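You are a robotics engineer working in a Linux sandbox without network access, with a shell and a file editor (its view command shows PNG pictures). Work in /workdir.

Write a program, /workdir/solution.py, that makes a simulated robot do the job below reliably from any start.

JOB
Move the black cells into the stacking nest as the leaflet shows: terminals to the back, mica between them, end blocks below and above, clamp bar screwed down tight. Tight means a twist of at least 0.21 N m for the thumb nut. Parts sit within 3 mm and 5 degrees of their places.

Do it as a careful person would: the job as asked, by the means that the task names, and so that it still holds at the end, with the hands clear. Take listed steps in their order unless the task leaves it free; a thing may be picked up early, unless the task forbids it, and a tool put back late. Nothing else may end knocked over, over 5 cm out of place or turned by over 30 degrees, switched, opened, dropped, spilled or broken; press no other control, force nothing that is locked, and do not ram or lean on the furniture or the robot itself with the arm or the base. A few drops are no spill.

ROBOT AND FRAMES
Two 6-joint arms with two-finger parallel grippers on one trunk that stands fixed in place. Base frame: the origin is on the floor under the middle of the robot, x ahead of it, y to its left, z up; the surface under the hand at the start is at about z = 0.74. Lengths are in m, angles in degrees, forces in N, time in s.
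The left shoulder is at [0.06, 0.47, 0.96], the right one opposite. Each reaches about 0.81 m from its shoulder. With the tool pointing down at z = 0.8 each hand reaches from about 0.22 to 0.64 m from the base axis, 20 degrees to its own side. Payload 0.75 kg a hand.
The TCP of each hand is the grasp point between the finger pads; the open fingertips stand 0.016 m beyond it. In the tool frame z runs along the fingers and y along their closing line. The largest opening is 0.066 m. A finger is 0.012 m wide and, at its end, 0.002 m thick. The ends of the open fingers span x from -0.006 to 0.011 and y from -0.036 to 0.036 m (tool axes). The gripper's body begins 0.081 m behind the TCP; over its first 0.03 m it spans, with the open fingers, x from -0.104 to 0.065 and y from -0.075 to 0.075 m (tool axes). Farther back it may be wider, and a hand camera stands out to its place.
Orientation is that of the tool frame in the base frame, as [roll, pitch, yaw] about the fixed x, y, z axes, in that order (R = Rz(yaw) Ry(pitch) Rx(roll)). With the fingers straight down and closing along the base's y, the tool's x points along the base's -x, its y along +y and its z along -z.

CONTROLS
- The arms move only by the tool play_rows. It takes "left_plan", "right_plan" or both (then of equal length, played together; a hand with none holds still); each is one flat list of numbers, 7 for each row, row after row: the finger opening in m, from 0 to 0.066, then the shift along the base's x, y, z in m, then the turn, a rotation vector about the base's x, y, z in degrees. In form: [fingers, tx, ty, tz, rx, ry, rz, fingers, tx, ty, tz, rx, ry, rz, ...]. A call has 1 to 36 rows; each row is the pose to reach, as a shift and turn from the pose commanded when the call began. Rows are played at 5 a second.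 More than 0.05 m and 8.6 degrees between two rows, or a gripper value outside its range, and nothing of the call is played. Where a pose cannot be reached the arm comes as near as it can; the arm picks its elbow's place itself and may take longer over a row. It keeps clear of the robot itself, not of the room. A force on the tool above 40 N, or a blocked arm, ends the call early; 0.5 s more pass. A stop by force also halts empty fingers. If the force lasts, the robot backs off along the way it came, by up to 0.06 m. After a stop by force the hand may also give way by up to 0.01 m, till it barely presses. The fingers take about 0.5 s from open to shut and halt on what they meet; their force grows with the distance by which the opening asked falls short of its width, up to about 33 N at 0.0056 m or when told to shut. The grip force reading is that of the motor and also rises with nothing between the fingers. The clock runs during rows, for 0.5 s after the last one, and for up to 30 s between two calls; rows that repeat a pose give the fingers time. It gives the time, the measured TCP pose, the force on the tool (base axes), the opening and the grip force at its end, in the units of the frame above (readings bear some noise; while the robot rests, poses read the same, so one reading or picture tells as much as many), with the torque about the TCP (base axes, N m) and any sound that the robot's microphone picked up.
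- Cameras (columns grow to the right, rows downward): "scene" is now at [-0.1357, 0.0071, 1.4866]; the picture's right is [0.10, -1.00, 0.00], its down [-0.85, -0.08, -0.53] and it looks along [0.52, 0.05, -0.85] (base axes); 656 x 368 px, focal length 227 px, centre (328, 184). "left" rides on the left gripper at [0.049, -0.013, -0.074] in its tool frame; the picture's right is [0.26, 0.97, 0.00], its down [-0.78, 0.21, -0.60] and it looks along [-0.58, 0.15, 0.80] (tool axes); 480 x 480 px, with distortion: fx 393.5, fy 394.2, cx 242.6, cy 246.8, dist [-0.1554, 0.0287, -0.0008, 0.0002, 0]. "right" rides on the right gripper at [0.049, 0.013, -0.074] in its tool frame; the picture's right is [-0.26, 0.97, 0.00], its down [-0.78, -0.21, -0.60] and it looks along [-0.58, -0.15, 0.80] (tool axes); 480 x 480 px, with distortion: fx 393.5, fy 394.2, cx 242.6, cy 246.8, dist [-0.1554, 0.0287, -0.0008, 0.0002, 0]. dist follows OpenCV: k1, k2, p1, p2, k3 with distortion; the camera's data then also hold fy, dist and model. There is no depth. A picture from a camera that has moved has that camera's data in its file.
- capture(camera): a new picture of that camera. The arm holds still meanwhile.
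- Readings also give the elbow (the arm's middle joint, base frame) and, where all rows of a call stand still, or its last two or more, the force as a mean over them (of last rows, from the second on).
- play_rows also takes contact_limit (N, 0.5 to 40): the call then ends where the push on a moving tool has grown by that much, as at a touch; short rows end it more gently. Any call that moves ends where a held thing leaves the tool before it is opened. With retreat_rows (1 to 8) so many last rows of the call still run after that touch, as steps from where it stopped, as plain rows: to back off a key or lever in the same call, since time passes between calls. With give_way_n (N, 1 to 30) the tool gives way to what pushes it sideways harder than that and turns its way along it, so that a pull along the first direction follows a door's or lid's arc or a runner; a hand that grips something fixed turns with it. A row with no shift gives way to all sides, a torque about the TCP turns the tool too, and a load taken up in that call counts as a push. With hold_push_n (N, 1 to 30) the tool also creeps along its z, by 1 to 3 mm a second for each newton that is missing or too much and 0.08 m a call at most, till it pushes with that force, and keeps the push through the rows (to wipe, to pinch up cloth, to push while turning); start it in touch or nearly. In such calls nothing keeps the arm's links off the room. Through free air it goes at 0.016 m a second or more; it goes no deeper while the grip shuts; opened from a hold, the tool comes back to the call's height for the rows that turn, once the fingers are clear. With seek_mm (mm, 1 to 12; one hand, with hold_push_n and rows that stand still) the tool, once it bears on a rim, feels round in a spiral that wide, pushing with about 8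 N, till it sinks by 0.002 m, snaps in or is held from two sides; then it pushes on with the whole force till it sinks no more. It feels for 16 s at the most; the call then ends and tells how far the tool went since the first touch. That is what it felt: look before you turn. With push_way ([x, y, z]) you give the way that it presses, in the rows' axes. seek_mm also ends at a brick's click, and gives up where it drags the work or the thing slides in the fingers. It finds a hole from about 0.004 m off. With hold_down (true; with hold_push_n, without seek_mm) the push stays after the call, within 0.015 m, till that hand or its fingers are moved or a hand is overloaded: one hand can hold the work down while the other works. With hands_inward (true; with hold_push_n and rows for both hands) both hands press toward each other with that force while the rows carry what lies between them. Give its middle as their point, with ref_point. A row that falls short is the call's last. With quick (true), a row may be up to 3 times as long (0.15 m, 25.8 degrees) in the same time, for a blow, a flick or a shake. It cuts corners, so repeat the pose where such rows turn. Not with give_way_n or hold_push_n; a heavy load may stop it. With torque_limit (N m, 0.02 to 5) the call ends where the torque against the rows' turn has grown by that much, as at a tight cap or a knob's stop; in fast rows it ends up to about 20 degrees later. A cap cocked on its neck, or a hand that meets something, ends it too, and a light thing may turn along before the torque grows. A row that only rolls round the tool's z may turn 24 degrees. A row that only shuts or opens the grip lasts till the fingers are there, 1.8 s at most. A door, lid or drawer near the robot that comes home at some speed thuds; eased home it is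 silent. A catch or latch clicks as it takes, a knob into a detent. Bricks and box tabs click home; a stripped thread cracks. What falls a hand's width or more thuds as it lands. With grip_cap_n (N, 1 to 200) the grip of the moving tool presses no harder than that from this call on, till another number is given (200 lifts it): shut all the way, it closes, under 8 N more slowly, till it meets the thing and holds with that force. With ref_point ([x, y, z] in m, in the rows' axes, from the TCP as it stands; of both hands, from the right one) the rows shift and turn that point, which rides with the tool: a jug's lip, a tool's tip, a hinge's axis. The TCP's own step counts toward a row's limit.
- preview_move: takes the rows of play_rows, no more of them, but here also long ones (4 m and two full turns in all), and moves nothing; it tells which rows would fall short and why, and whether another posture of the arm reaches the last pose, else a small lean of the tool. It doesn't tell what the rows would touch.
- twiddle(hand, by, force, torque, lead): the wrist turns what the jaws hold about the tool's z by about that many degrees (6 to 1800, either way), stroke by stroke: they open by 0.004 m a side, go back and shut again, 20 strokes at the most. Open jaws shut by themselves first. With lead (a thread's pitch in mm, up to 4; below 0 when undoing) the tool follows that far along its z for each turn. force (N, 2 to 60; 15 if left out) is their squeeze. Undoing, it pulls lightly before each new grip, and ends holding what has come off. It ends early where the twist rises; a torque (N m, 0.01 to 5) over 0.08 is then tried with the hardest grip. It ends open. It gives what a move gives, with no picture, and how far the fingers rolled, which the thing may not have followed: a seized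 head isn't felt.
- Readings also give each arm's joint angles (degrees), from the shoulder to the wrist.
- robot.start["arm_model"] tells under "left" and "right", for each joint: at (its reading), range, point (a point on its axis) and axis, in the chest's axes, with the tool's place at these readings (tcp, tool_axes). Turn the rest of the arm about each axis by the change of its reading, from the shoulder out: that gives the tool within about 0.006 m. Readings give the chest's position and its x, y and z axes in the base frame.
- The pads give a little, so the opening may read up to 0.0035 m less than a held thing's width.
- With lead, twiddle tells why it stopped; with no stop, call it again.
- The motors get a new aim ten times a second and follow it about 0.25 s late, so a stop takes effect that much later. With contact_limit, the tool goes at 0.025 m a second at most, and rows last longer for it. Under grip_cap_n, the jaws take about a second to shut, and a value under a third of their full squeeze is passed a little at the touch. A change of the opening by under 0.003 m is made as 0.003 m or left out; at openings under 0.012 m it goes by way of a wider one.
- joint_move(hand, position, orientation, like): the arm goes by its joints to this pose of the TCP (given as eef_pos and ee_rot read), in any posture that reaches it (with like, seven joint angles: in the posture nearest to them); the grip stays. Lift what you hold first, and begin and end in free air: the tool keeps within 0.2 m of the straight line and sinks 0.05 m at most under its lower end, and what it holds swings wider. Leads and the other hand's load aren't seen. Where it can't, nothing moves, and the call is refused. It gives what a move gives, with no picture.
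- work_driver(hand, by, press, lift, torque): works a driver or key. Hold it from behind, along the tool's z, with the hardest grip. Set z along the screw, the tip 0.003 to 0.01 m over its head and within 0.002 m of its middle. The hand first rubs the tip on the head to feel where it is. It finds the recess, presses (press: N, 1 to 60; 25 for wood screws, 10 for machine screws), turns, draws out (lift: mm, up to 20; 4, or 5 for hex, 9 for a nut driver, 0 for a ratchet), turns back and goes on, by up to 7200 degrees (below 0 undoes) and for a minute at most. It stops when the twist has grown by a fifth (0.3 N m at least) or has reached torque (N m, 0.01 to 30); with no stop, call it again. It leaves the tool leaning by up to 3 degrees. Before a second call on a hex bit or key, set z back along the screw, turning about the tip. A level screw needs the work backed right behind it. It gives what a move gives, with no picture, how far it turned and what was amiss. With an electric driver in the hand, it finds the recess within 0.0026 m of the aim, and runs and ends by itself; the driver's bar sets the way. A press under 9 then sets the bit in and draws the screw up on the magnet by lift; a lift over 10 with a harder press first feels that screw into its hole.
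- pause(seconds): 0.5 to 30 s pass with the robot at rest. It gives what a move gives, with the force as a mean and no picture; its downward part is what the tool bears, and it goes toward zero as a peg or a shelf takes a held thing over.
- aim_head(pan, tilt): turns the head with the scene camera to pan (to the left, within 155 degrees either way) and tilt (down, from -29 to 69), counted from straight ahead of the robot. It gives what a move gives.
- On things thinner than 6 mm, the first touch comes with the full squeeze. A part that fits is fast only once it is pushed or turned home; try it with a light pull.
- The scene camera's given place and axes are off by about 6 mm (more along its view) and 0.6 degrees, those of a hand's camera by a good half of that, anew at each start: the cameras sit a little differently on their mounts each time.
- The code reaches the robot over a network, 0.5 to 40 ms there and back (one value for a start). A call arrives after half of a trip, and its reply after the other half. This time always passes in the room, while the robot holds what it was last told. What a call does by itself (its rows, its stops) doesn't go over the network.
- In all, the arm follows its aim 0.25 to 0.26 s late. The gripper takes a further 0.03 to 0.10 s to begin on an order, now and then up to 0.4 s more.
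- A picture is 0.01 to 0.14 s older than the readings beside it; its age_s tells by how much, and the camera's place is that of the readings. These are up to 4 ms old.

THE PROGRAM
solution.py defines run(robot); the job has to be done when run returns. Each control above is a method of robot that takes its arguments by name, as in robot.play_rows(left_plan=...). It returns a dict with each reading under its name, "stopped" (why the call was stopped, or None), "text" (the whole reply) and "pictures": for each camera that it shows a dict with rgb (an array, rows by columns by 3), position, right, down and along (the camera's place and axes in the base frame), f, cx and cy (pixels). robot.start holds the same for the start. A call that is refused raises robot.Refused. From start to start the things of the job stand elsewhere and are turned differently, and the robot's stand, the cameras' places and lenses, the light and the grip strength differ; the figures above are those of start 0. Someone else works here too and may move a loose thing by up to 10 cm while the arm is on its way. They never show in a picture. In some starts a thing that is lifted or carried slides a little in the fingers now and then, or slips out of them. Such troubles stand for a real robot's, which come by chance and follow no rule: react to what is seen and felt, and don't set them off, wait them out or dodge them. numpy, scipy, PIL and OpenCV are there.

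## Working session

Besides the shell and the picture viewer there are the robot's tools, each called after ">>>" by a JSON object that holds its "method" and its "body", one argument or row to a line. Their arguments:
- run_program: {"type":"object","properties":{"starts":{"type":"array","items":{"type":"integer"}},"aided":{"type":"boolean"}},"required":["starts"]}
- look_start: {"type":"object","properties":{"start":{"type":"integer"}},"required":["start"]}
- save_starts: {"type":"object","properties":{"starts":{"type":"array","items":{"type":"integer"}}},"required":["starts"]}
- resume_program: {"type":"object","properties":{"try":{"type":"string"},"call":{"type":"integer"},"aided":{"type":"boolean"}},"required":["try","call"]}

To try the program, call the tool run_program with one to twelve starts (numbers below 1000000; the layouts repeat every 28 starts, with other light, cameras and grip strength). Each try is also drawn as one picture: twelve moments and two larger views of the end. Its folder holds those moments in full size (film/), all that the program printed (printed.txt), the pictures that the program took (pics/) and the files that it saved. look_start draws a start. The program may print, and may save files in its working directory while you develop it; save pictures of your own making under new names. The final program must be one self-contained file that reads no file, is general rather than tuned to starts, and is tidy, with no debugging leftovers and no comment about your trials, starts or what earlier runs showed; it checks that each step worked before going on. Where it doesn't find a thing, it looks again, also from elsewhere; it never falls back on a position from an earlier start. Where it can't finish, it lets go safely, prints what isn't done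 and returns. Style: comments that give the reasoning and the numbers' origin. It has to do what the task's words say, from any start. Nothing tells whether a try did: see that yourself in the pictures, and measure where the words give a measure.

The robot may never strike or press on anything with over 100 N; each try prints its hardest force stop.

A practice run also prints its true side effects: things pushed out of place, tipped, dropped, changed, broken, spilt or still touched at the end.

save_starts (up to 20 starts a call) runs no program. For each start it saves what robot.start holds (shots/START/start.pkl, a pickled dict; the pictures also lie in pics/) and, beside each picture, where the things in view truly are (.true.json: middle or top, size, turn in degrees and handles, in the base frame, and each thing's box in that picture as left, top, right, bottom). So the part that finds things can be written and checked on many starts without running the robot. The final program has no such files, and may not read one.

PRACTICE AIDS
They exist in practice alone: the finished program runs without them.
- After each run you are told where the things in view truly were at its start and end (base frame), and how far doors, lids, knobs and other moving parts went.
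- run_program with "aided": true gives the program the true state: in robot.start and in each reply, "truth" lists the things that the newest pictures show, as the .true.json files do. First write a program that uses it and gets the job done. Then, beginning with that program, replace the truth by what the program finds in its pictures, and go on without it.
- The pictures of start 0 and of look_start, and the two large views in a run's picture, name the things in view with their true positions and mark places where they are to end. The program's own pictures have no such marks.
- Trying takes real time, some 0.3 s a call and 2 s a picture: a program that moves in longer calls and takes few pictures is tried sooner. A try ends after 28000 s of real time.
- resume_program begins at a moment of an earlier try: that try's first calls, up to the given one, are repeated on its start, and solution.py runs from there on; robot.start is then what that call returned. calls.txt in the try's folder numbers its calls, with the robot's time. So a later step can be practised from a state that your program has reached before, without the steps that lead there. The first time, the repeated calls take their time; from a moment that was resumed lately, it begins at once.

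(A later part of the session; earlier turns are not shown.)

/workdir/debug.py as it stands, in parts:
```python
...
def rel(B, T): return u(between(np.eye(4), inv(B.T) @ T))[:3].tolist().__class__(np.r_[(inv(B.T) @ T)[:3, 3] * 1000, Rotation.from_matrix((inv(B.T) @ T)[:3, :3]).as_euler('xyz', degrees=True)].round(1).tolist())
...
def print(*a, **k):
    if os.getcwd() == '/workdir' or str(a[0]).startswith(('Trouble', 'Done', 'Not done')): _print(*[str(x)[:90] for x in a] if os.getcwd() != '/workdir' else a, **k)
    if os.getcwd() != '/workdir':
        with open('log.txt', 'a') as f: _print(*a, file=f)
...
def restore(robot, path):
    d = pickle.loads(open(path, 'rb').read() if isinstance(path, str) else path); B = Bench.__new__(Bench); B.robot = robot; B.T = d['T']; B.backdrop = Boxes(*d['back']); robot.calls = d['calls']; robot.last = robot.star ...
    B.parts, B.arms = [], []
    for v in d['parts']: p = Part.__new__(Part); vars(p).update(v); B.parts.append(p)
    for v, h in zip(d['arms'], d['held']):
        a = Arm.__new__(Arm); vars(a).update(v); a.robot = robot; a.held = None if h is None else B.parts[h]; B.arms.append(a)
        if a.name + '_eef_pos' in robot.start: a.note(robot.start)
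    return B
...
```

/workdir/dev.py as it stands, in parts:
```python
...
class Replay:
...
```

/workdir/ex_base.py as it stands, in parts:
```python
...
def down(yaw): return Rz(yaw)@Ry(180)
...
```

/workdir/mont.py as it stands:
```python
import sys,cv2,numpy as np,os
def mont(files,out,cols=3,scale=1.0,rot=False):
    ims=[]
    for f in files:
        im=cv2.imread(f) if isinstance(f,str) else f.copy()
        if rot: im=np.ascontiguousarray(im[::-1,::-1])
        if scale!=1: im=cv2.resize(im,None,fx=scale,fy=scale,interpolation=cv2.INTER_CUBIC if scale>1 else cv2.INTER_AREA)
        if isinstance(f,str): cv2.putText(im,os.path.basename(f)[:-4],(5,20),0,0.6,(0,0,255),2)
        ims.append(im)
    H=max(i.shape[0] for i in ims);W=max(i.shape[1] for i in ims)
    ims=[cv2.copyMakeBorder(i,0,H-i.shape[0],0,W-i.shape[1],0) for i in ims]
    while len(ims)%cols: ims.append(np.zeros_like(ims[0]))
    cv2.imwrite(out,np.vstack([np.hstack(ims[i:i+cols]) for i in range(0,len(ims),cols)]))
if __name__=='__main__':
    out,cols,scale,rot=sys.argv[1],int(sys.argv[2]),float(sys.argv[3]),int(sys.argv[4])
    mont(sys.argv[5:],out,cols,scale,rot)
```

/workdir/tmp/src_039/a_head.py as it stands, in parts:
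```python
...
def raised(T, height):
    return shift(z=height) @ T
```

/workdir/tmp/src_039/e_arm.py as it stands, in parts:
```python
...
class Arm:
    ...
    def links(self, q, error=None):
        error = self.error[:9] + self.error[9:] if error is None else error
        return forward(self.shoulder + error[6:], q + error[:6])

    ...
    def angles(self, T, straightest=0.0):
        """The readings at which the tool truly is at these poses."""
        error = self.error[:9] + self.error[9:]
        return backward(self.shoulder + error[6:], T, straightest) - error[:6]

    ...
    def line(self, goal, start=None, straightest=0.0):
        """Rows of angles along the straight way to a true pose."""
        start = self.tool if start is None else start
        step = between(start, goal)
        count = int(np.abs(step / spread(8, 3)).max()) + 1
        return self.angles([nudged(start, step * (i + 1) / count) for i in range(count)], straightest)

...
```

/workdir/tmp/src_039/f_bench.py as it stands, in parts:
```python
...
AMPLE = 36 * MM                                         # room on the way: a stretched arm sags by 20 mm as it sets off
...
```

```bash
cd /workdir && grep -v " head " runs/039_start71/log.txt | awk '/CHECKPOINT 12/{c++} c>=1 && c<=7' | cut -c1-240 | head -90; echo; grep -n "block" runs/039_start71/log.txt | head -8
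```

```text
CHECKPOINT 12 call 436 t=932.3,899.4 cpu=259
  look125 c439 right fix 50/67 d=[ 1.6 -0.1  2.3  0.2 -0.3 -0.3] | 174/183 d=[-0.8 -0.7 -1.3  0.2  0.2 -0.1]
    take block right lean-40.0 tilt-5.0 yaw-27.0 x-0.0 al0.0 d1.3 off [ 6.8 29.9 34.6  6.8  0.5  0.3]
  look126 c441 right fix 103/113 d=[ 0.6 -0.1  0.4  0.  -0.1 -0. ] | 208/225 d=[ 0.1 -0.1  0.3 -0.1 -0.1  0. ]
    take block right lean-40.0 tilt-5.0 yaw-27.0 x-0.0 al0.0 d1.1 off [ 0.5  1.5 23.2  0.4  0.2  0.2]
    at grip [ 2.7  3.3  6.4  0.6 -1.4  0.6] touch True F[4.0, 1.0, 10.5] T[-0.04, -0.34, 0.04] 
Trouble: the fingers didn't get down beside the block
  look127 c452 scene fix 781/863 d=[ 1.1 -0.3 -1.4  0.  -0.1  0. ]
  look128 c454 left fix 698/769 d=[ 0.8 -0.4 -0.2 -0.1 -0.2  0. ] | 20/26 d=[-0.   1.  -0.  -0.3  0.3  0. ]
  look129 c456 left fix 589/725 d=[-0.  -0.3 -0.  -0.  -0.   0. ] | 24/25 d=[ 0.8 -1.5 -1.  -8.4 -3.5  0. ]
  look130 c459 right fix 149/160 d=[-0.8  1.1 -0.4  0.2  0.1  0.4] | 87/92 d=[ 4.1  1.3 -1.  -1.2  3.9  2.2]
    missing []
CHECKPOINT 12 call 459 t=983.1,987.4 cpu=268
Trouble: no block is within reach
  look131 c463 scene fix 781/864 d=[ 1.3 -0.7 -1.6 -0.  -0.1  0.1]
  look132 c465 left fix 673/757 d=[ 0.2 -0.3 -0.4 -0.1 -0.1  0.1] | 24/25 d=[ 0.2 -1.5  0.4 -8.5 -2.1  0.1]
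  look133 c468 right fix 119/136 d=[ 0.1  0.1  0.   0.1 -0.1  0. ] | 89/93 d=[ 0.2  0.1 -1.1 -1.   3.3  0. ]
    missing []
CHECKPOINT 12 call 468 t=1010.0,1014.6 cpu=273
Trouble: no block is within reach
  look134 c472 scene fix 784/864 d=[ 1.4 -1.1 -1.6 -0.  -0.1  0.1]
  look135 c474 left fix 672/758 d=[ 0.  -0.2 -0.2 -0.   0.  -0. ] | 30/30 d=[ 0.1 -0.1 -0.4 -2.2  2.4 -0.6]
  look136 c477 right fix 115/133 d=[-0.4 -0.   0.2  0.   0.   0. ] | 87/94 d=[ 0.4 -0.1 -1.5 -1.4  3.6 -0.3]
    missing []
CHECKPOINT 12 call 477 t=1037.3,1041.8 cpu=279
Trouble: no block is within reach
  look137 c481 scene fix 779/863 d=[ 1.5 -0.6 -1.5 -0.  -0.1  0.1]
  look138 c483 left fix 687/759 d=[ 0.1 -0.   0.1  0.  -0.  -0. ] | 28/28 d=[ 0.1 -0.5 -1.3 -1.2  0.9 -0.3]
  look139 c485 left fix 604/723 d=[ 0.4 -0.2  0.2 -0.  -0.1 -0. ] | 20/26 d=[-0.2  0.7 -0.  -0.1  0.1 -0.1]
  look140 c488 right fix 107/125 d=[-0.2 -0.1  0.   0.  -0.1  0. ] | 91/94 d=[ 0.3 -0.1 -1.8 -1.1  3.4  0.2]
    missing []
CHECKPOINT 12 call 488 t=1068.0,1072.5 cpu=285
Trouble: no block is within reach
  look141 c492 scene fix 763/863 d=[ 1.5 -0.5 -1.3 -0.  -0.1  0.1]
  look142 c494 left fix 688/763 d=[ 0.1 -0.3 -0.3 -0.1 -0.   0.1] | 20/26 d=[-0.1  0.1  0.  -0.2  0.   0. ]
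  look143 c497 right fix 112/132 d=[-0.1 -0.   0.1  0.  -0.1  0. ] | 89/94 d=[-0.1  0.2 -1.6 -1.3  3.3 -0.2]
    missing []
CHECKPOINT 12 call 497 t=1095.7,1100.2 cpu=291
Trouble: no block is within reach
  look144 c501 scene fix 778/863 d=[ 0.9 -0.4 -1.4 -0.  -0.1  0.1]
  look145 c503 left fix 686/761 d=[ 0.1  0.   0.1  0.  -0.  -0. ] | 25/26 d=[ 0.8 -0.5 -0.1 -0.3 -0.1  0. ]
  look146 c505 left fix 589/729 d=[ 0.1 -0.2  0.  -0.  -0.   0. ] | 20/26 d=[ 0.1 -0.3  0.  -0.2  0.2 -0. ]
  look147 c508 right fix 113/127 d=[-0.2 -0.1 -0.2  0.  -0.  -0. ] | 88/93 d=[-0.  -0.1 -1.5 -0.9  3.5  0.4]
    missing []
CHECKPOINT 12 call 508 t=1126.9,1131.5 cpu=298
Trouble: no block is within reach
  look148 c512 scene fix 783/863 d=[ 1.3 -0.8 -1.3 -0.  -0.1  0.1]
  look149 c514 left fix 691/754 d=[ 0.1 -0.2 -0.3 -0.1 -0.1  0. ] | 19/26 d=[-0.  -0.4 -0.  -0.2  0.1  0. ]
  look150 c516 left fix 573/721 d=[ 0.1 -0.1  0.2 -0.  -0.  -0. ] | 21/26 d=[-0.3  0.2  0.1 -0.1  0.1 -0.1]
  look151 c519 right fix 121/139 d=[ 0.   0.1 -0.2  0.  -0.   0. ] | 90/93 d=[-0.3  0.1 -1.1 -1.   3.3 -0.2]
    missing []

23:      candidate block [ 167. -198.] 10 0.96
25:      candidate block [-163. -216.] 0 0.85
55:      candidate block [ 167. -198.] 10 0.96
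57:      candidate block [-163. -216.] 0 0.86
96:    take block right lean30.0 tilt0.0 yaw180.0 x0.0 al-12.0 d-4.0 off [ 1.8  8.1 32.6  1.3  0.4  1.1]
98:    take block right lean30.0 tilt0.0 yaw180.0 x0.0 al-12.0 d-4.0 off [ 0.8  0.3 20.7  0.1  0.4  0. ]
104:    lay block [-185.0, 120.0, 7.6, 0.0, 0.0, -0.0] [4.]
118:    take block left lean30.0 tilt0.0 yaw0.0 x-0.0 al-48.0 d-1.7 off [ 1.5 17.  29.5  7.3  0.8  0.4]
```

```bash
cd /workdir && cat src/f_bench.py
```

```text
# ---------------------------------------------------------------------------
# The bench with what is known to lie on it.
# ---------------------------------------------------------------------------
ROUGHLY = spread([6, 6, 1.5], [2, 2, 5])                # how well a part's pose is known from afar
AMPLE = 36 * MM                                         # room on the way: a stretched arm sags by 20 mm as it sets off


class Part:
    def __init__(self, kind, T, sd):
        self.kind, self.size = kind, SIZE[kind]
        self.T, self.sd = T, sd         # in the base frame; while it is held, in the tool's
        self.placed = self.tight = False
        self.taken_at = None            # the tool's pose when it gripped the part
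        self.seen, self.share = 0, 0.0  # how it showed in the last picture, see Thing

    @property
    def boxes(self):
        if self.kind == "nut":          # four strips make an octagon
            return Boxes([turn("z", yaw) for yaw in (0, 45, 90, 135)], [self.size * (0.5, 0.2, 0.5)] * 4)
        return Boxes(np.eye(4), self.size / 2)


class Bench:
    def __init__(self, robot):
        self.robot = robot
        self.arms = [Arm(robot, "left"), Arm(robot, "right")]
        self.T, self.parts, self.backdrop = None, [], Boxes()

    def lying(self):
        return [part for part in self.parts if all(part is not arm.held for arm in self.arms)]

    def loose(self, kind=None):
        return [part for part in self.parts if not part.placed and kind in (None, part.kind)]

    def obstacles(self, *without, fixed=True):
        return sum((part.boxes.at(part.T) for part in self.lying() if part not in without),
                   (FIXTURE_BOXES + self.backdrop).at(self.T) + DECK if fixed and self.T is not None else Boxes())

    def in_the_nest(self, part):
        return (abs(apply(inv(self.T), part.T[:3, 3])[:2]) < (55 * MM, 115 * MM)).all()

    def resting(self, part, T):
        """The pose in which the part would lie at T's place and heading: its middle as low as what is under it allows."""
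        T, support = upright(T), self.obstacles(part, fixed=False) + FIXTURE_BOXES.at(self.T)
        grid = np.array([(x, y, 0) for x in np.linspace(-0.5, 0.5, 14) for y in np.linspace(-0.47, 0.47, 25)]) * part.size
        if part.kind == "nut":          # it stands on its boss
            T[2, 3] = np.median(support.top(apply(T, grid / 2))) + part.size[2] / 2
            return T
        under = support.top(apply(T, grid))
        # The underside is the plane over all these points that is lowest in the middle.
        z, a, b = linprog([1, 0, 0], -np.c_[np.ones(len(grid)), grid[:, :2]], -under, bounds=(None, None)).x
        T[2, 3] = z + part.size[2] / 2 * np.sqrt(1 + a * a + b * b)
        return T @ turn("y", -np.degrees(np.arctan(a))) @ turn("x", np.degrees(np.arctan(b)))

    def room(self, arm, q, obstacles, opening, far=0.03):
        """The least distance of the arm from the obstacles, for rows of angles."""
        tool, link, forearm = arm.links(q)
        fingers, body = finger_boxes(opening), body_boxes(arm.side)
        return np.min([gaps(tool, fingers, obstacles, far) + 3 * MM,        # their boxes are ample
                       gaps(tool, body, obstacles, far), gaps(link, LINK_BOXES, obstacles, far),
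                       gaps(forearm, FOREARM_BOXES, obstacles, far),
                       gaps(forward(arm.shoulder, q)[0], fingers + body, DECK, far)], 0)    # the robot goes by its readings

    def ways_to_lie(self, part, T):
        """The poses in which the part may rest about there: near an edge it may have tipped or not."""
        ways = []
        for x, y in ((0, 0), (7, 0), (-7, 0), (0, 7), (0, -7)):
            way = self.resting(part, shift(x * MM, y * MM) @ T)
            way[:2, 3] = T[:2, 3]
            if all(abs(between(way, other) / spread(3, 3)).max() > 1 for other in ways):
                ways.append(way)
        return ways + [way @ turn("z", 180) for way in ways if part.kind == "cell"]

    def match(self, view, n, guesses, reach, spares=(), slides=False):
        """Fit the view's thing n from each guess of a pose and spread, and keep the best; spares serve where none fits well.

        slides: it is long, so that its sides also fit where it has shifted along them."""
        best, most = view.things[n], -np.inf

        def attempt(T, sd, reach, handicap):
            nonlocal best, most
            view.things[n] = thing = Thing(best.solids, T, sd, best.rides)
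            view.search(reach, (-6, -3, 0, 3, 6), thing)
            view.fit(thing)
            merit = view.merit(thing)
            say('     guess', thing.matched, thing.seen, merit, u(between(guesses[0][0], thing.T))) if VERBOSE else 0  # DEV
            if merit > most + (3 + 0.05 * best.seen) * handicap:    # earlier guesses are likelier
                best, most = thing, merit
            view.things[n] = best

        for T, sd in guesses:
            attempt(T, sd, reach, 1)
        for T, sd in spares:
            if best.share <= 0.72:
                attempt(T, sd, reach, 2.5)
        ends = view.ends_fit(n, best.T) if slides else np.inf
        if ends < 4:
            shifted = [best.T @ shift(y=y * MM) for y in sorted(range(-100, 101, 2), key=abs)]
            fits = [view.ends_fit(n, T) for T in shifted]
            SLID.append((ends, max(fits), sorted(range(-100, 101, 2), key=abs)[np.argmax(fits)]))  # DEV
            if max(fits) >= 4:          # the more of its ends is amiss, the more readily it is taken to have shifted
                attempt(shifted[np.argmax(fits)], spread(2, 1), 3, max(1 + ends / 5, 0))

    def guesses(self, arm, part, unsure):
        """Likely poses of a part with their spreads, and less likely ones."""
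        loosely = spread(5, 6)
        if part is not arm.held:
            likely = [(T, ROUGHLY) for T in self.ways_to_lie(part, part.T)] if unsure else [(part.T, part.sd)]
            return likely, [] if part.placed else [(part.T, spread(8, 10))]
        # The pads turn a part square and push it to the middle. It slips most easily by turning about the closing line.
        across = part.T[:3, 0] * np.sign(part.T[1, 0])
        square = about(TIP, pose(R=Rotation.align_vectors([(0, 1, 0)], [across])[0].as_matrix())) @ part.T
        square[1, 3] = 0
        likely = ([(square, spread(3, 4)), (part.T, spread(3, 4))] if unsure
                  else [(part.T, spread(0.3, 0.25)), (part.T, spread(2, [1, 3, 1]))])
        slipped = [about(TIP, turn("y", angle)) @ square for angle in (0, 8, -8, 18, -18, 30, -30, 45, -45, 65, -65)]
        slipped[3:3] = [square @ shift(y=y * MM) for y in (12, -12)]
        return likely, [(T, loosely) for T in slipped]

    def look(self, arm, focus=None, unsure=False, calibrate=False):
        """Take a picture with the arm's camera and correct the poses of the tool and of the parts in view.

        The part in focus is searched for more widely; unsure: it may also lie in another way than was thought."""
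        debug_before(self, arm, focus, unsure, calibrate)  # DEV
        picture = Picture(self.robot.capture(camera=arm.name)["pictures"][arm.name])
        arm.read = picture.T @ inv(arm.told_mount)
        arm.q = backward(arm.shoulder, arm.read)[0]
        doubt, slopes = arm.expect()
        parts = self.lying() + [arm.held] * (arm.held is not None)
        fingers = Thing(finger_solids(arm.opening), np.eye(4), spread(3, 0.2) if calibrate else None, True)
        view = View(picture, [Thing(SOLIDS[part.kind], part.T, part.sd, part is arm.held) for part in parts]
                    + [fingers, Thing(BENCH + FIXTURE, self.T)], arm.tool, arm.mount, doubt)
        if np.degrees(np.sqrt(doubt.diagonal()[3:].max())) > 1.5:
            view.search(70, (-8, -4, 0, 4, 8), width=5)
        view.search(21, (-2, 0, 2))
        if calibrate:
            view.search(33, thing=fingers)
        if focus:
            likely, spares = self.guesses(arm, focus, unsure)
            self.match(view, parts.index(focus), likely, 45 if unsure else 24, spares,
                       slides=focus.kind != "nut" and not focus.placed)
        view.fit()
        if calibrate:                   # the fingers are where the tool is: what differs is the camera's place
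            view.mount, view.tool, fingers.T = inv(fingers.T) @ arm.mount, view.tool @ fingers.T, np.eye(4)
            arm.mount = view.mount
        arm.learn(view, slopes)
        for part, thing in zip(parts, view.things):
            part.seen, part.share = thing.seen, thing.share
            near = np.linalg.norm(view.relative(thing)[:3, 3]) < 0.42      # from farther off a fit is no better than ROUGHLY
            if thing.share > (0.45 if part is focus else 0.6) and (near or part is focus):
                part.T, part.sd = thing.T, np.maximum(thing.sd_left, spread(1, 0.7))
        debug_view(self, arm, view, focus and view.things[parts.index(focus)])  # DEV
        return view

    def travel(self, arm, goal, opening=None):
        """Go to a true pose: straight up as far as needed, across by the joints, straight down."""
        obstacles, start = self.obstacles(), arm.tool
        wide = max(arm.opening, opening or 0)

        def room(q):
            held = gaps(arm.links(q)[0], arm.held.boxes.at(arm.held.T), obstacles, AMPLE) if arm.held else 1.0
            return np.minimum(self.room(arm, q, obstacles, wide, AMPLE), held)

        ends = room(np.vstack([arm.q, arm.angles(goal)]))
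        for height in min(start[2, 3], goal[2, 3]) + np.arange(0, 0.36, 0.02):
            a, b = (raised(T, max(0, height - T[2, 3])) for T in (start, goal))
            up = arm.line(a, start, 14)
            down = np.vstack([arm.line(b, goal, 14)[::-1], arm.angles(goal)])
            count = int(abs(down[0] - up[-1]).max() / 1.5) + 2
            across = np.linspace(up[-1], down[0], count)
            # Near its ends the way may be as tight as the ends are; farther off it needs ample room.
            tcp = arm.links(across)[0][:, :3, 3]
            need = np.minimum(AMPLE, np.minimum(ends[0] + 0.6 * np.linalg.norm(tcp - start[:3, 3], axis=1),
                                                ends[1] + 0.5 * np.linalg.norm(tcp - goal[:3, 3], axis=1)))
            if ((room(across) >= need - MM).all() and room(up).min() >= min(ends[0], 4 * MM) - 2 * MM
                    and room(down).min() >= min(ends[1], 4 * MM) - 2 * MM):
                stopped = arm.follow(np.vstack([up, across, down]), opening)
                if stopped:
                    raise Trouble(f"the {arm.name} arm was stopped on its way: {stopped}")
                return
        raise Trouble(f"no free way for the {arm.name} arm")

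    def rise(self, arm, height):
        """Go up, and a little aside where that gives more room: a hand that rubs on a guide jams if it is pulled straight up."""
        obstacles, best = self.obstacles(), (-np.inf, None)
        for x, y in itertools.product((0, -5 * MM, 5 * MM), repeat=2):
            aside = shift(x, y, min(height, 20 * MM)) @ arm.tool
            path = np.vstack([arm.line(aside), arm.line(raised(aside, max(height - 20 * MM, 0)), aside)])
            room = np.minimum(self.room(arm, path, obstacles, arm.opening), 9 * MM)
            if arm.held:
                room = np.minimum(room, gaps(arm.links(path)[0], arm.held.boxes.at(arm.held.T), obstacles) + 8 * MM)
            best = max(best, (room.mean() - 0.2 * np.hypot(x, y), path), key=lambda pair: pair[0])
        return arm.follow(best[1], pace=0.5, free=False)

    def park(self, arm):
        """Fold the arm at its own side, out of the other's way and of the head camera's view."""
        if not arm.parked:
            self.travel(arm, arm.links(np.array([5 * arm.side, -5, 105, 0, 80, 0]))[0][0])
            arm.parked = True

    def go_and_see(self, arm, point, focus=None, calibrate=False):
        """Look at a point, clear of the fingers, from as upright a pose as the arm reaches. Returns the view, or None."""
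        away = np.degrees(np.arctan2(*(point - arm.shoulder)[1::-1]))
        for lean, distance in itertools.product(range(-10, 56, 5), (0.32, 0.38)):
            R = (turn("z", away) @ turn("y", 180 - lean))[:3, :3]
            T = pose(point - R @ (arm.mount[:3, 3] + distance * np.array([-0.38, 0, 0.92])), R)
            q = arm.angles(T)
            if ((q > LOWEST + 20) & (q < HIGHEST - 10)).all() and self.room(arm, q, self.obstacles(), 0.066)[0] > 25 * MM:
                self.use(arm)
                self.travel(arm, T, 0.066)
                return self.look(arm, focus, focus is not None, calibrate)
        return None

    def use(self, arm):
        """Make way for this arm."""
        for other in self.arms:
            if other is not arm:
                self.park(other)
```

View /workdir/runs/039_start71/film.png

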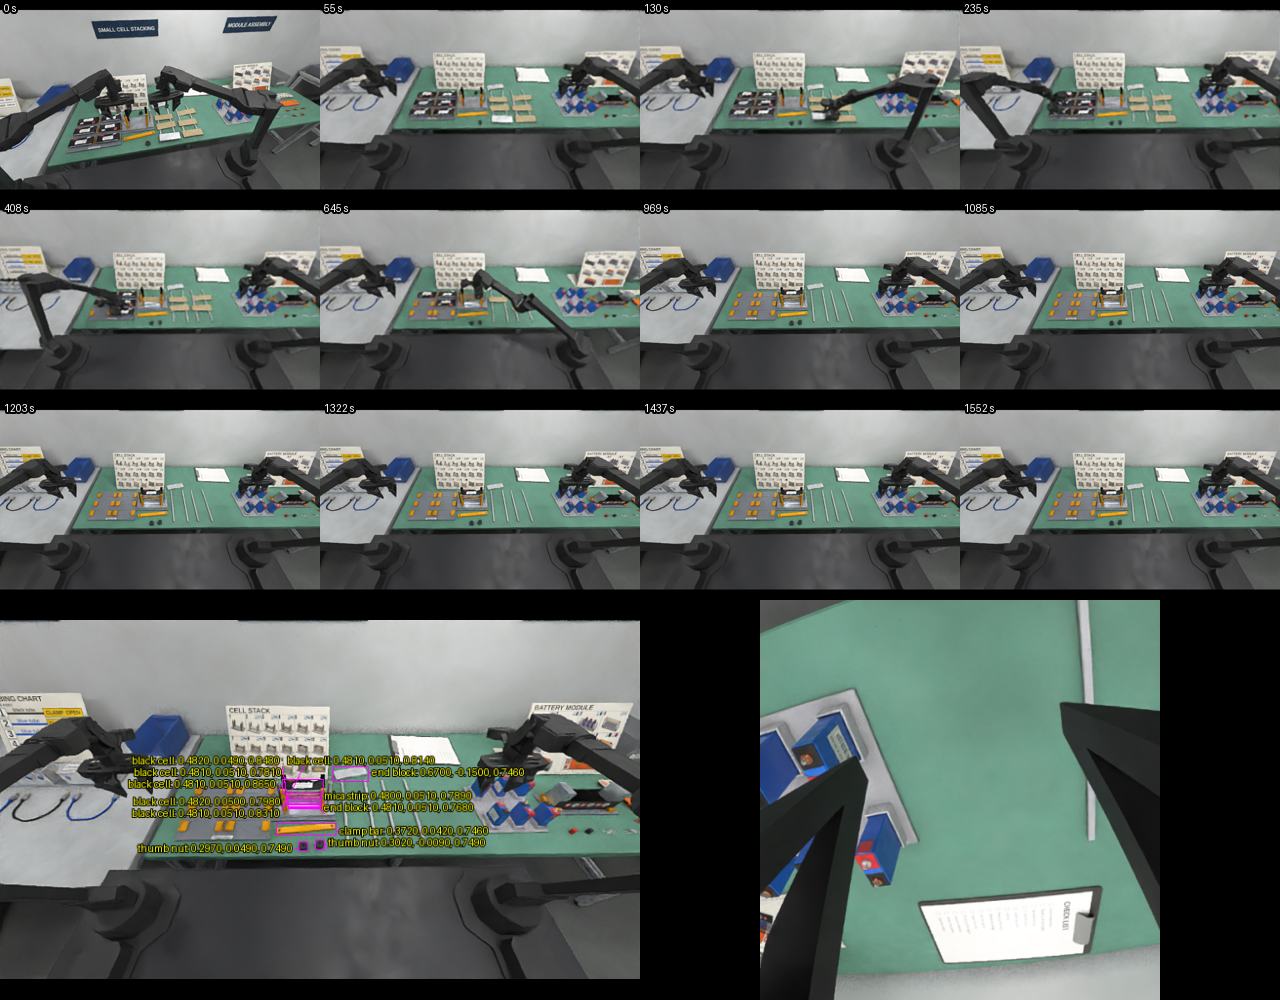

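```bash
cd /workdir && grep -v -E " head |scene|missing" runs/039_start87/log.txt | awk '/CHECKPOINT 12/{c++} c>=1' | grep -E "take block|at grip|Trouble|opening|held|lay|CHECK" | cut -c1-200 | head -90; echo; grep -n -B3 -A3 -E "Trouble: (no free|the right arm was)" runs/039_start71/log.txt | cut -c1-220 | head -70
```

```text
CHECKPOINT 12 call 524 t=1016.9,980.8 cpu=273
    take block right lean-40.0 tilt0.0 yaw-27.0 x0.0 al0.0 d-1.8 off [ 5.8 28.7 36.   1.4  3.5  0.8]
    take block right lean-40.0 tilt0.0 yaw-27.0 x0.0 al0.0 d-2.1 off [ 2.4  3.3 20.9  1.   0.8  0.4]
    take block right lean-40.0 tilt0.0 yaw-27.0 x0.0 al-0.0 d-2.2 off [ 0.1  1.  21.5  0.5  0.   0. ]
    at grip [ 4.2  1.1  5.3  0.1 -1.1  0.2] touch True F[-2.1, -1.1, 7.9] T[-0.16, -0.2, -0.08] 
Trouble: the fingers didn't get down beside the block
CHECKPOINT 12 call 550 t=1067.7,1077.2 cpu=283
    take block right lean-40.0 tilt0.0 yaw-27.0 x0.0 al0.0 d-0.7 off [ 3.2 31.2 28.3  4.7  1.4  0.2]
    take block right lean-40.0 tilt0.0 yaw-27.0 x0.0 al-15.0 d-1.5 off [ 2.1 19.7 21.8  1.   0.2  0.3]
    take block right lean-40.0 tilt0.0 yaw-27.0 x0.0 al-15.0 d-1.5 off [ 3.1  1.  23.4  0.3  0.3  0.1]
    take block right lean-40.0 tilt0.0 yaw-27.0 x0.0 al-15.0 d-1.5 off [ 0.3  2.3 21.4  0.7  0.   0.3]
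    at grip [ 4.7  1.   5.2  0.4 -1.3  0.2] touch True F[0.7, -0.5, 10.1] T[-0.23, -0.22, -0.01] 
Trouble: the fingers didn't get down beside the block
CHECKPOINT 12 call 578 t=1125.7,1135.2 cpu=294
    take block right lean55.0 tilt-0.0 yaw153.0 x-0.3 al-60.0 d1.5 off [ 6.2 21.2 32.3  6.1  3.5  0.1]
    take block right lean50.0 tilt-0.0 yaw153.0 x-0.1 al-45.0 d0.7 off [ 4.4 22.  19.   3.   1.2  1.1]
    take block right lean50.0 tilt-0.0 yaw153.0 x0.0 al-45.0 d1.5 off [ 0.2  7.1 18.   1.5  1.1  0. ]
    take block right lean50.0 tilt-0.0 yaw153.0 x-0.1 al-45.0 d2.0 off [ 3.7  2.3 26.1  0.2  1.   0.2]
    take block right lean50.0 tilt-0.0 yaw153.0 x-0.0 al-45.0 d1.9 off [ 0.8  3.2 16.5  0.6  0.4  0.8]
    take block right lean50.0 tilt0.0 yaw153.0 x-0.0 al-45.0 d2.0 off [ 2.4  2.1 22.6  0.   0.6  0.2]
    take block right lean50.0 tilt-0.0 yaw153.0 x-0.0 al-45.0 d2.1 off [ 2.6  1.7 24.   0.7  0.7  0.1]
    at grip [ 7.5  0.8 12.5  0.9  0.8 -1.9] touch True F[3.2, 0.4, 11.4] T[0.35, 0.41, 0.0] 
Trouble: the fingers didn't get down beside the block
CHECKPOINT 12 call 618 t=1192.1,1201.6 cpu=304
    take block right lean50.0 tilt0.0 yaw153.0 x-0.0 al-45.0 d0.6 off [ 1.4  6.4 43.   0.7  3.1  0.6]
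    take block right lean50.0 tilt0.0 yaw153.0 x-0.0 al-45.0 d0.6 off [ 1.5  1.1 23.3  0.2  0.4  0.3]
    take block right lean50.0 tilt0.0 yaw153.0 x0.0 al-45.0 d1.1 off [ 2.7  5.1 17.3  0.2  0.7  0.2]
    take block right lean50.0 tilt0.0 yaw153.0 x0.0 al-45.0 d1.1 off [ 0.2  6.1 15.8  1.5  1.   0.6]
    take block right lean50.0 tilt0.0 yaw153.0 x0.0 al-45.0 d1.2 off [ 2.1  1.1 18.5  0.   0.2  0.2]
    take block right lean50.0 tilt0.0 yaw153.0 x0.1 al-45.0 d1.2 off [ 2.2  0.8 19.7  0.2  0.   0.2]
    take block right lean50.0 tilt0.0 yaw153.0 x0.1 al-45.0 d1.2 off [ 5.8  1.1 24.4  0.5  0.6  0.2]
    at grip [ 8.2  0.5 13.6  1.2  0.1 -2. ] touch True F[4.3, 1.2, 11.0] T[0.25, 0.36, -0.05] 
Trouble: the fingers didn't get down beside the block
CHECKPOINT 12 call 661 t=1259.3,1268.8 cpu=315
    take block right lean50.0 tilt0.0 yaw153.0 x-0.0 al-45.0 d0.6 off [ 0.4  6.1 40.5  0.2  2.5  0. ]
    take block right lean50.0 tilt0.0 yaw153.0 x0.0 al-45.0 d0.9 off [ 4.9  6.  14.8  0.1  1.   0.1]
    take block right lean50.0 tilt0.0 yaw153.0 x0.1 al-45.0 d1.4 off [ 0.3  1.4 18.5  0.4  1.8  0.8]
    at grip [ 7.1  0.7 13.2  1.5  0.7 -1.9] touch True F[-0.9, 0.0, 13.6] T[0.31, 0.36, -0.13] 
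Trouble: the fingers didn't get down beside the block
CHECKPOINT 12 call 689 t=1317.4,1322.0 cpu=324
    take block right lean-40.0 tilt0.0 yaw-27.0 x0.0 al-15.0 d-3.0 off [ 6.2 11.1 39.9  6.2  0.8  0.7]
    take block right lean-40.0 tilt0.0 yaw-27.0 x0.0 al-15.0 d-2.4 off [ 1.   0.5 19.3  0.6  0.   0.2]
    at grip [ 3.9  0.5  5.9  0.4 -1.1  0.4] touch True F[-0.3, -1.1, 6.9] T[-0.15, -0.1, -0.02] 
Trouble: the fingers didn't get down beside the block
CHECKPOINT 12 call 713 t=1366.1,1375.6 cpu=334
    take block right lean50.0 tilt5.0 yaw153.0 x-0.3 al-29.9 d1.6 off [ 2.1 17.6 39.4  0.9  5.3  0.8]
    take block right lean50.0 tilt5.0 yaw153.0 x-0.3 al-30.0 d1.0 off [ 2.6  0.6 22.1  0.   0.5  0.1]
    take block right lean50.0 tilt5.0 yaw153.0 x-0.4 al-30.0 d1.1 off [ 0.8  0.  17.5  0.2  0.8  0.8]
    at grip [ 5.3  0.8 13.1  0.5  0.2 -0.8] touch True F[1.3, 0.5, 13.8] T[0.3, 0.39, -0.05] 
Trouble: the fingers didn't get down beside the block
CHECKPOINT 12 call 741 t=1422.6,1432.1 cpu=343
    take block right lean50.0 tilt5.0 yaw153.0 x-0.3 al-30.0 d1.4 off [ 3.1 17.3 36.3  1.4  4.5  0.9]
    take block right lean50.0 tilt5.0 yaw153.0 x-0.3 al-30.0 d0.6 off [ 2.4  0.9 24.   0.1  1.2  0. ]
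    take block right lean50.0 tilt5.0 yaw153.0 x-0.4 al-45.0 d0.5 off [ 2.   8.7 16.7  0.1  0.3  0.1]
    take block right lean50.0 tilt5.0 yaw153.0 x-0.4 al-45.0 d0.3 off [ 3.1  6.2 17.9  0.3  0.3  0.6]
    take block right lean50.0 tilt5.0 yaw153.0 x-0.4 al-45.0 d0.2 off [ 3.4  5.3 11.   1.6  0.   0.4]
    take block right lean50.0 tilt5.0 yaw153.0 x-0.4 al-45.0 d0.5 off [ 1.9  0.2 18.5  0.1  0.5  0.6]
    at grip [ 6.7  3.6 12.5  2.   0.4 -2.1] touch True F[5.1, 1.8, 9.1] T[0.25, 0.35, 0.07] 
Trouble: the fingers didn't get down beside the block
CHECKPOINT 12 call 777 t=1485.6,1489.9 cpu=353
    take block right lean50.0 tilt5.0 yaw153.0 x-0.0 al-30.0 d3.0 off [ 0.7  9.9 40.2  1.1  4.5  0.3]
    take block right lean50.0 tilt5.0 yaw153.0 x-0.2 al-30.0 d2.3 off [ 2.2  2.8 18.   0.2  0.7  0.2]
    take block right lean50.0 tilt5.0 yaw153.0 x-0.1 al-30.0 d2.3 off [ 4.9  0.8 19.8  0.2  0.   0.1]
    take block right lean50.0 tilt5.0 yaw153.0 x-0.3 al-60.0 d1.9 off [ 6.1 23.1 14.5  1.2  0.3  0.9]
    take block right lean50.0 tilt5.0 yaw153.0 x0.1 al-60.1 d4.0 off [12.6  8.  20.6  0.4  1.8  0.7]
    take block right lean50.0 tilt5.0 yaw153.0 x0.1 al-60.1 d2.8 off [ 2.9  1.8 17.1  0.7  0.2  0.2]
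    take block right lean50.0 tilt5.0 yaw153.0 x0.1 al-60.1 d2.9 off [ 3.3  3.1 21.   0.7  0.4  0.6]
    at grip [-0.2 -0.1  1.2 -0.7  0.2 -0.1] touch True F[-4.6, -1.5, 6.5] T[0.04, 0.01, 0.02] 
    opening 0.0528 27.7
    held lean49.0 tilt6.0 yaw-178.5 x-0.5 al-61.7 d0.6 at [226.0, -191.6, 36.5, -1.0, -0.1, -25.7] 0.0525
    lay block [-140.0, -210.0, 16.0, 0.0, 0.0, 0.0] [2.1]
    STOP F[-2.2, -0.3, 0.1] T[0.05, -0.05, -0.07] stopped in row 7 (right hand): the held thing left the tool; the commanded pose is now the measured one
Trouble: the right arm was stopped on its way: stopped in row 7 (right hand): the held thing left the tool; the commanded pose is now the measured one
CHECKPOINT 12 call 820 t=1549.7,1559.3 cpu=366
    take block right lean-40.0 tilt-0.0 yaw159.8 x-0.0 al15.0 d-2.2 off [ 7.1  6.1 53.7 12.9  5.5  7.7]
    take block right lean-40.0 tilt0.0 yaw159.8 x-0.0 al15.0 d-2.5 off [ 2.5  4.1 28.8  0.1  2.5  2. ]
    take block right lean-40.0 tilt0.0 yaw159.8 x-0.0 al15.0 d-2.3 off [ 3.9  1.2 15.2  0.3  0.7  0.5]
    take block right lean-40.0 tilt0.0 yaw159.8 x-0.0 al15.0 d-1.9 off [ 0.2  2.3 21.   0.6  0.2  0.1]
    at grip [ 1.5  0.2  0.1  0.3 -0.3 -0.2] touch True F[-7.9, -2.7, 5.4] T[0.09, 0.04, 0.04] 
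    opening 0.0525 28.1
    held lean-40.1 tilt0.1 yaw175.7 x-0.2 al17.6 d-0.2 at [215.7, -227.6, 22.7, 1.1, -1.0, 149.1] 0.0525
    held lean-40.4 tilt0.2 yaw175.8 x-0.2 al17.6 d-0.1 at [-14.5, -0.7, 159.3, 0.4, -1.7, -178.4] 0.0525
    held lean-40.5 tilt0.1 yaw176.0 x-0.2 al17.6 d-0.3 at [-1.2, 2.8, 166.3, -1.2, -1.0, 179.4] 0.0522
    held lean-40.5 tilt0.1 yaw176.2 x-0.2 al17.7 d-0.6 at [-7.1, -2.6, 156.4, 0.4, -1.7, 179.7] 0.0522
    held lean-40.6 tilt0.1 yaw176.3 x-0.2 al17.7 d-0.6 at [-0.9, 0.3, 163.2, -0.3, -0.3, -180.0] 0.0522
    held lean-47.0 tilt-0.6 yaw178.2 x-0.2 al17.7 d-0.1 at [-0.9, -1.4, 144.5, 5.8, -0.3, 178.9] 0.0518
CHECKPOINT 13 call 858 t=1549.7,1613.9 cpu=379
    at grip [ 0.8 -2.3  1.  -0.5 -0.3 -0. ] touch False F[1.3, 0.0, 1.4] T[-0.03, -0.02, -0.02] 
    opening 0.0234 28.3
    held lean17.9 tilt0.4 yaw180.0 x0.3 al-8.1 d-1.2 at [-111.6, 3.9, 39.5, 0.1, -0.1, 0.5] 0.0234

315-  look81 c281 right fix 449/566 d=[ 0.2 -0.1 -0.6  0.   0.   0.1] | 96/98 d=[ 0.5  0.   0.6 -0.2 -0.3 -0.3]
316-    rests [0.5, -0.0, 84.1, 0.2, 0.3, 179.7] 0.93
317-CHECKPOINT 7 call 282 t=595.0,640.5 cpu=198
318:Trouble: no free way for the right arm
319:Trouble: no free way for the right arm
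320-    STOP F[-0.7, -1.4, -4.5] T[0.0, 0.06, 0.13] stopped in row 9 (right hand): the force on the tool passed its limit at 51 N (the readings are from after the stop); the commanded pose is now the measured one
321:Trouble: no free way for the right arm
322-    STOP F[4.4, 5.8, 1.6] T[-0.1, 0.11, 0.05] stopped in row 7 (right hand): the force on the tool passed its limit at 51 N (the readings are from after the stop); the commanded pose is now the measured one
323-    STOP F[4.5, 4.5, 2.2] T[-0.09, -0.11, -0.01] stopped in row 5 (right hand): the force on the tool passed its limit at 40 N (the readings are from after the stop); the commanded pose is now the measured one
324-    STOP F[-4.6, -5.7, -2.7] T[-0.07, 0.02, 0.03] stopped in row 4 (right hand): the force on the tool passed its limit at 42 N (the readings are from after the stop); the commanded pose is now the measured one
325:Trouble: the right arm was stopped on its way: stopped in row 4 (right hand): the force on the tool passed its limit at 42 N (the readings are from after the stop); the commanded pose is now the measured one
326-    STOP F[-0.6, -2.6, -5.8] T[0.03, 0.11, 0.07] stopped in row 8 (right hand): the force on the tool passed its limit at 53 N (the readings are from after the stop); the commanded pose is now the measured one
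327-      head cell [-0.4, -1.1, 39.5, -0.6, 0.9, -0.3] 0 0
328-      head cell [1.8, 0.3, 57.3, 0.2, -3.7, -0.7] 0 0
```

```bash
cd /workdir && cat dev.py && cat an14.py && ls runs/039_start71 | head -20 && ls shots | head -50
```

```text
import pickle,json,sys,time,glob
for _f in sorted(glob.glob('/workdir/src/[a-z]_*.py'))+['/workdir/debug.py']: exec(compile(open(_f).read(),_f,'exec'))
from mont import mont
def toolpose(r,h): return pose(r[h+'_eef_pos'],Rotation.from_euler('xyz',r[h+'_ee_rot'],degrees=True).as_matrix())
class Fake:
    Refused=KeyError
    def joint_move(s,**k): raise KeyError
    def __init__(s,n): s.start=pickle.load(open(f'/workdir/shots/{n}/start.pkl','rb'))
def truths(n):
    TT={}
    for c in('scene','left','right'):
        for t in json.load(open(f'/workdir/shots/{n}/pics/000_{c}.true.json'))['things']: TT[tuple(t['centre'])]=t
    return list(TT.values())
def truebench(n):
    B=Bench(Fake(n)); TT=truths(n)
    c=np.array([t['centre'] for t in TT if t['name']=='black cell']).mean(0)
    B.T=shift(round(c[0]+0.007,2),round(c[1]-0.2935,2),0.74)
    B.parts=[Part(KIND[t['name']],truthpose(t),spread([2,2,1],[1,1,2])) for t in TT]
    for p,t in zip(B.parts,TT):
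        if t['tilt']>1: p.T=B.resting(p,p.T)
    return B
def loadpic(f):
    d=json.load(open(f[:-4]+'.json')); d['rgb']=cv2.imread(f)[:,:,::-1]; return d
class Replay:
    calls=0; start={}
    def __init__(s,f): s.f=f
    def capture(s,camera): return {'pictures':{camera:loadpic(s.f)}}
def relook(run,n):
    run=glob.glob(f'/workdir/runs/{run}*')[0]; before=pickle.load(open(run+'/log.pkl','rb'))[2]
    k=[b[0] for b in before].index(n); _,st,a,f,unsure,cal=before[k]
    pics=[p for p in sorted(glob.glob(run+'/pics/*.png'),key=lambda p:int(os.path.basename(p).split('_')[0])) if 'scene' not in p and '/000_' not in p]
    B=restore(Replay(pics[k]),st); return B,B.look(B.arms[a],None if f is None else B.parts[f],unsure,cal)
from dev import *
import dev
dev.VERBOSE=True
ims=[]
for a in sys.argv[1:]:
    r,n=a.split(':'); B,v=relook(r,int(n)); ims.append(overlay(v,1.2))
mont(ims,'tmp/m.png',min(3,len(ims)))
calls.txt
ck104.pkl
ck128.pkl
ck167.pkl
ck18.pkl
ck190.pkl
ck233.pkl
ck254.pkl
ck282.pkl
ck310.pkl
ck334.pkl
ck356.pkl
ck380.pkl
ck415.pkl
ck436.pkl
ck459.pkl
ck46.pkl
ck468.pkl
ck477.pkl
ck488.pkl
0
1
10
11
12
13
14
15
16
17
18
19
2
20
21
22
23
24
25
26
27
3
4
5
6
7
8
9
```

```bash
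cd /workdir && sed -n 300,318p runs/039_start71/log.txt | cut -c1-250; sed -n 278,300p runs/039_start71/calls.txt | cut -c1-200; cat > t9.py <<'E'
from dev import *
B=restore(Replay(None),'runs/039_start71/ck282.pkl')
arm=B.arms[1]
print(arm.q, rel(B,arm.tool), arm.opening, [a.parked for a in B.arms])
goal=arm.links(np.array([5*arm.side,-5,105,0,80,0]))[0][0]
obstacles,start=B.obstacles(),arm.tool
room=lambda q: B.room(arm,q,obstacles,arm.opening,AMPLE)
ends=room(np.vstack([arm.q,arm.angles(goal)])); print(ends*1000, goal[2,3], start[2,3])
for height in min(start[2,3],goal[2,3])+np.arange(0,0.36,0.02):
    a,b=(raised(T,max(0,height-T[2,3])) for T in (start,goal))
    up=arm.line(a,start,14); down=np.vstack([arm.line(b,goal,14)[::-1],arm.angles(goal)])
    count=int(abs(down[0]-up[-1]).max()/1.5)+2
    across=np.linspace(up[-1],down[0],count)
    tcp=arm.links(across)[0][:,:3,3]
    need=np.minimum(AMPLE,np.minimum(ends[0]+0.6*np.linalg.norm(tcp-start[:3,3],axis=1),ends[1]+0.5*np.linalg.norm(tcp-goal[:3,3],axis=1)))
    r=room(across)-need
    print(round(height,3), round(r.min()*1000,1), r.argmin(), count, round(room(up).min()*1000,1), round(room(down).min()*1000,1), up[-1])
print(B.backdrop.T[:,:3,3]*1000,B.backdrop.half*1000)
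E
python3 t9.py
```

```text
    held lean11.8 tilt0.2 yaw-0.0 x0.1 al24.0 d-4.0 at [56.7, -413.1, 44.1, -5.9, -0.3, 0.8] 0.0509
    to seat 2.3 [-14.   8. -14.   0. 180.] fall 11
  look77 c266 right fix 161/164 d=[-0.8  1.2 -2.1 -0.   0.2  0.2] | 132/178 d=[ 0.2  0.1 -0.   0.   0.  -0. ]
    held lean11.8 tilt0.2 yaw-0.0 x0.1 al23.8 d-4.0 at [-2.7, 0.8, 176.1, -7.3, 13.3, 178.5] 0.0509
  look78 c270 right fix 151/157 d=[ 0.1  0.  -0.  -0.1 -0.1  0. ] | 126/178 d=[-0.1  0.   0.   0.   0.1  0. ]
    held lean11.9 tilt0.2 yaw-0.0 x0.1 al23.9 d-4.0 at [1.6, 1.1, 186.4, -8.4, 14.5, 177.9] 0.0509
  look79 c274 right fix 158/165 d=[-0.   0.1 -0.1  0.   0.   0. ] | 109/161 d=[ 0. -0.  0.  0. -0. -0.]
    held lean11.8 tilt0.2 yaw-0.1 x0.1 al23.8 d-4.0 at [0.1, 1.7, 177.8, -8.5, 14.3, 177.9] 0.0509
      lower [-0.3  0.7  1.1  0.2 -0.  -0.1] F[-5.0, -5.7, 0.2] T[0.09, -0.04, -0.03] 
      lower [ 0.1  0.6  0.4 -0.1  0.2  0. ] F[-5.2, -5.7, -0.7] T[0.06, 0.01, 0.0] 
  look80 c277 right fix 272/299 d=[-0.1 -1.2  0.5 -0.1 -0.  -0.2] | 146/146 d=[ 0.  0. -0.  0. -0. -0.]
    held lean11.8 tilt0.2 yaw-0.1 x0.1 al23.8 d-4.0 at [-0.1, -0.6, 125.0, -3.9, 14.0, 178.8] 0.0509
    entered 16 17 [-0.1 -0.9  0.8 -0.3 -0.  -0.3]
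      lower [-0.   1.   0.6  0.1 -0.1 -0. ] F[-1.6, -1.8, 0.3] T[-0.06, 0.12, -0.02] 
    release [-0.2, 0.1, 94.9, -0.1, 14.1, 180.0] F[-1.6, -1.8, 0.3] T[-0.06, 0.12, -0.02]  room [10.1] [ 50.3  68.4  28.3  -1.1  64.3 -34.4]
  look81 c281 right fix 449/566 d=[ 0.2 -0.1 -0.6  0.   0.   0.1] | 96/98 d=[ 0.5  0.   0.6 -0.2 -0.3 -0.3]
    rests [0.5, -0.0, 84.1, 0.2, 0.3, 179.7] 0.93
CHECKPOINT 7 call 282 t=595.0,640.5 cpu=198
Trouble: no free way for the right arm
278 634.2 s play_rows
279 635.4 s play_rows
280 636.6 s play_rows
281 636.6 s capture
282 640.5 s play_rows
283 645.0 s play_rows
284 647.8 s play_rows
285 649.0 s play_rows
286 651.2 s play_rows
287 652.1 s joint_move
288 653.9 s play_rows
289 655.1 s play_rows
290 656.9 s play_rows
291 657.7 s joint_move
292 659.1 s play_rows
293 659.9 s joint_move
294 661.3 s play_rows
295 662.0 s joint_move
296 663.2 s play_rows
297 665.3 s play_rows
298 666.1 s joint_move
299 667.9 s play_rows
300 673.9 s play_rows
[ 50.3  75.8   8.9  -1.1  87.9 -36.1] [-18.4, -44.9, 121.9, -173.0, 2.6, -87.9] 0.0609 [True, False]
[ 3.8 36. ] 1.0122460455101385 0.8618995675391278
0.862 -37.0 4 62 1.9 36.0 [ 50.3  73.4  13.9  -1.1  85.4 -36. ]
0.882 -36.6 4 62 1.4 36.0 [ 50.3  71.5  13.9  -1.1  87.3 -36.1]
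0.902 -26.3 2 62 1.4 36.0 [ 50.3  69.7  13.9  -1.1  89.1 -36.2]
0.922 -20.7 2 62 1.5 36.0 [ 50.3  67.9  13.9  -1.1  90.9 -36.3]
0.942 -10.8 1 62 1.6 36.0 [ 50.3  66.1  13.9  -1.1  92.7 -36.4]
0.962 0.0 0 62 1.6 36.0 [ 50.3  64.4  13.9  -1.1  94.5 -36.6]
0.982 0.0 0 62 1.5 36.0 [ 50.3  62.6  13.9  -1.1  96.2 -36.7]
1.002 0.0 0 62 1.6 36.0 [ 50.3  61.   13.9  -1.2  97.8 -36.8]
1.022 0.0 0 61 1.5 36.0 [ 50.3  59.3  13.9  -1.2  99.5 -36.9]
1.042 0.0 0 59 1.6 36.0 [ 50.3  57.7  13.9  -1.2 101.1 -37. ]
1.062 0.0 0 56 1.6 36.0 [ 50.3  56.2  13.9  -1.2 102.6 -37.1]
1.082 0.0 0 54 1.6 36.0 [ 50.3  54.7  13.9  -1.2 104.1 -37.2]
1.102 0.0 0 51 1.6 36.0 [ 50.3  53.2  13.9  -1.3 105.6 -37.3]
1.122 0.0 0 48 1.6 36.0 [ 50.3  51.8  13.9  -1.3 107.  -37.4]
1.142 0.0 0 45 1.6 36.0 [ 50.3  50.4  13.9  -1.3 108.4 -37.5]
1.162 0.0 0 42 1.6 36.0 [ 50.3  49.   13.9  -1.4 109.8 -37.6]
1.182 0.0 0 38 1.6 36.0 [ 50.3  47.7  13.9  -1.4 111.1 -37.7]
1.202 0.0 0 38 1.6 36.0 [ 50.3  46.4  13.9  -1.4 112.3 -37.8]
[[ 330.9 -600.   140.1]
 [ 330.9 -570.   140.1]
 [ 330.9 -540.   140.1]
 [ 339.9 -510.   140.1]
 [ 339.9 -480.   140.1]
 [ 339.9 -450.   140.1]
 [ 240.9  -90.   140.1]
 [ 231.9  -60.   140.1]
 [ 234.9  -30.   140.1]
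 [ 240.9    0.   140.1]
 [ 240.9   30.   140.1]
 [ 240.9   60.   140.1]
 [ 276.9   90.   140.1]
 [ 240.9  120.   140.1]
 [ 240.9  150.   140.1]
 [ 240.9  180.   140.1]
 [ 240.9  210.   140.1]
 [ 240.9  240.   140.1]
 [ 243.9  270.   140.1]
 [ 243.9  300.   140.1]
 [ 282.9  330.   140.1]
 [ 222.9  570.   140.1]] [[ 30.  20. 160.]
 [ 30.  20. 160.]
 [ 30.  20. 160.]
 [ 30.  20. 160.]
 [ 30.  20. 160.]
 [ 30.  20. 160.]
 [ 30.  20. 160.]
 [ 30.  20. 160.]
 [ 30.  20. 160.]
 [ 30.  20. 160.]
 [ 30.  20. 160.]
 [ 30.  20. 160.]
 [ 30.  20. 160.]
 [ 30.  20. 160.]
 [ 30.  20. 160.]
 [ 30.  20. 160.]
 [ 30.  20. 160.]
 [ 30.  20. 160.]
 [ 30.  20. 160.]
 [ 30.  20. 160.]
 [ 30.  20. 160.]
 [ 30.  20. 160.]]
```

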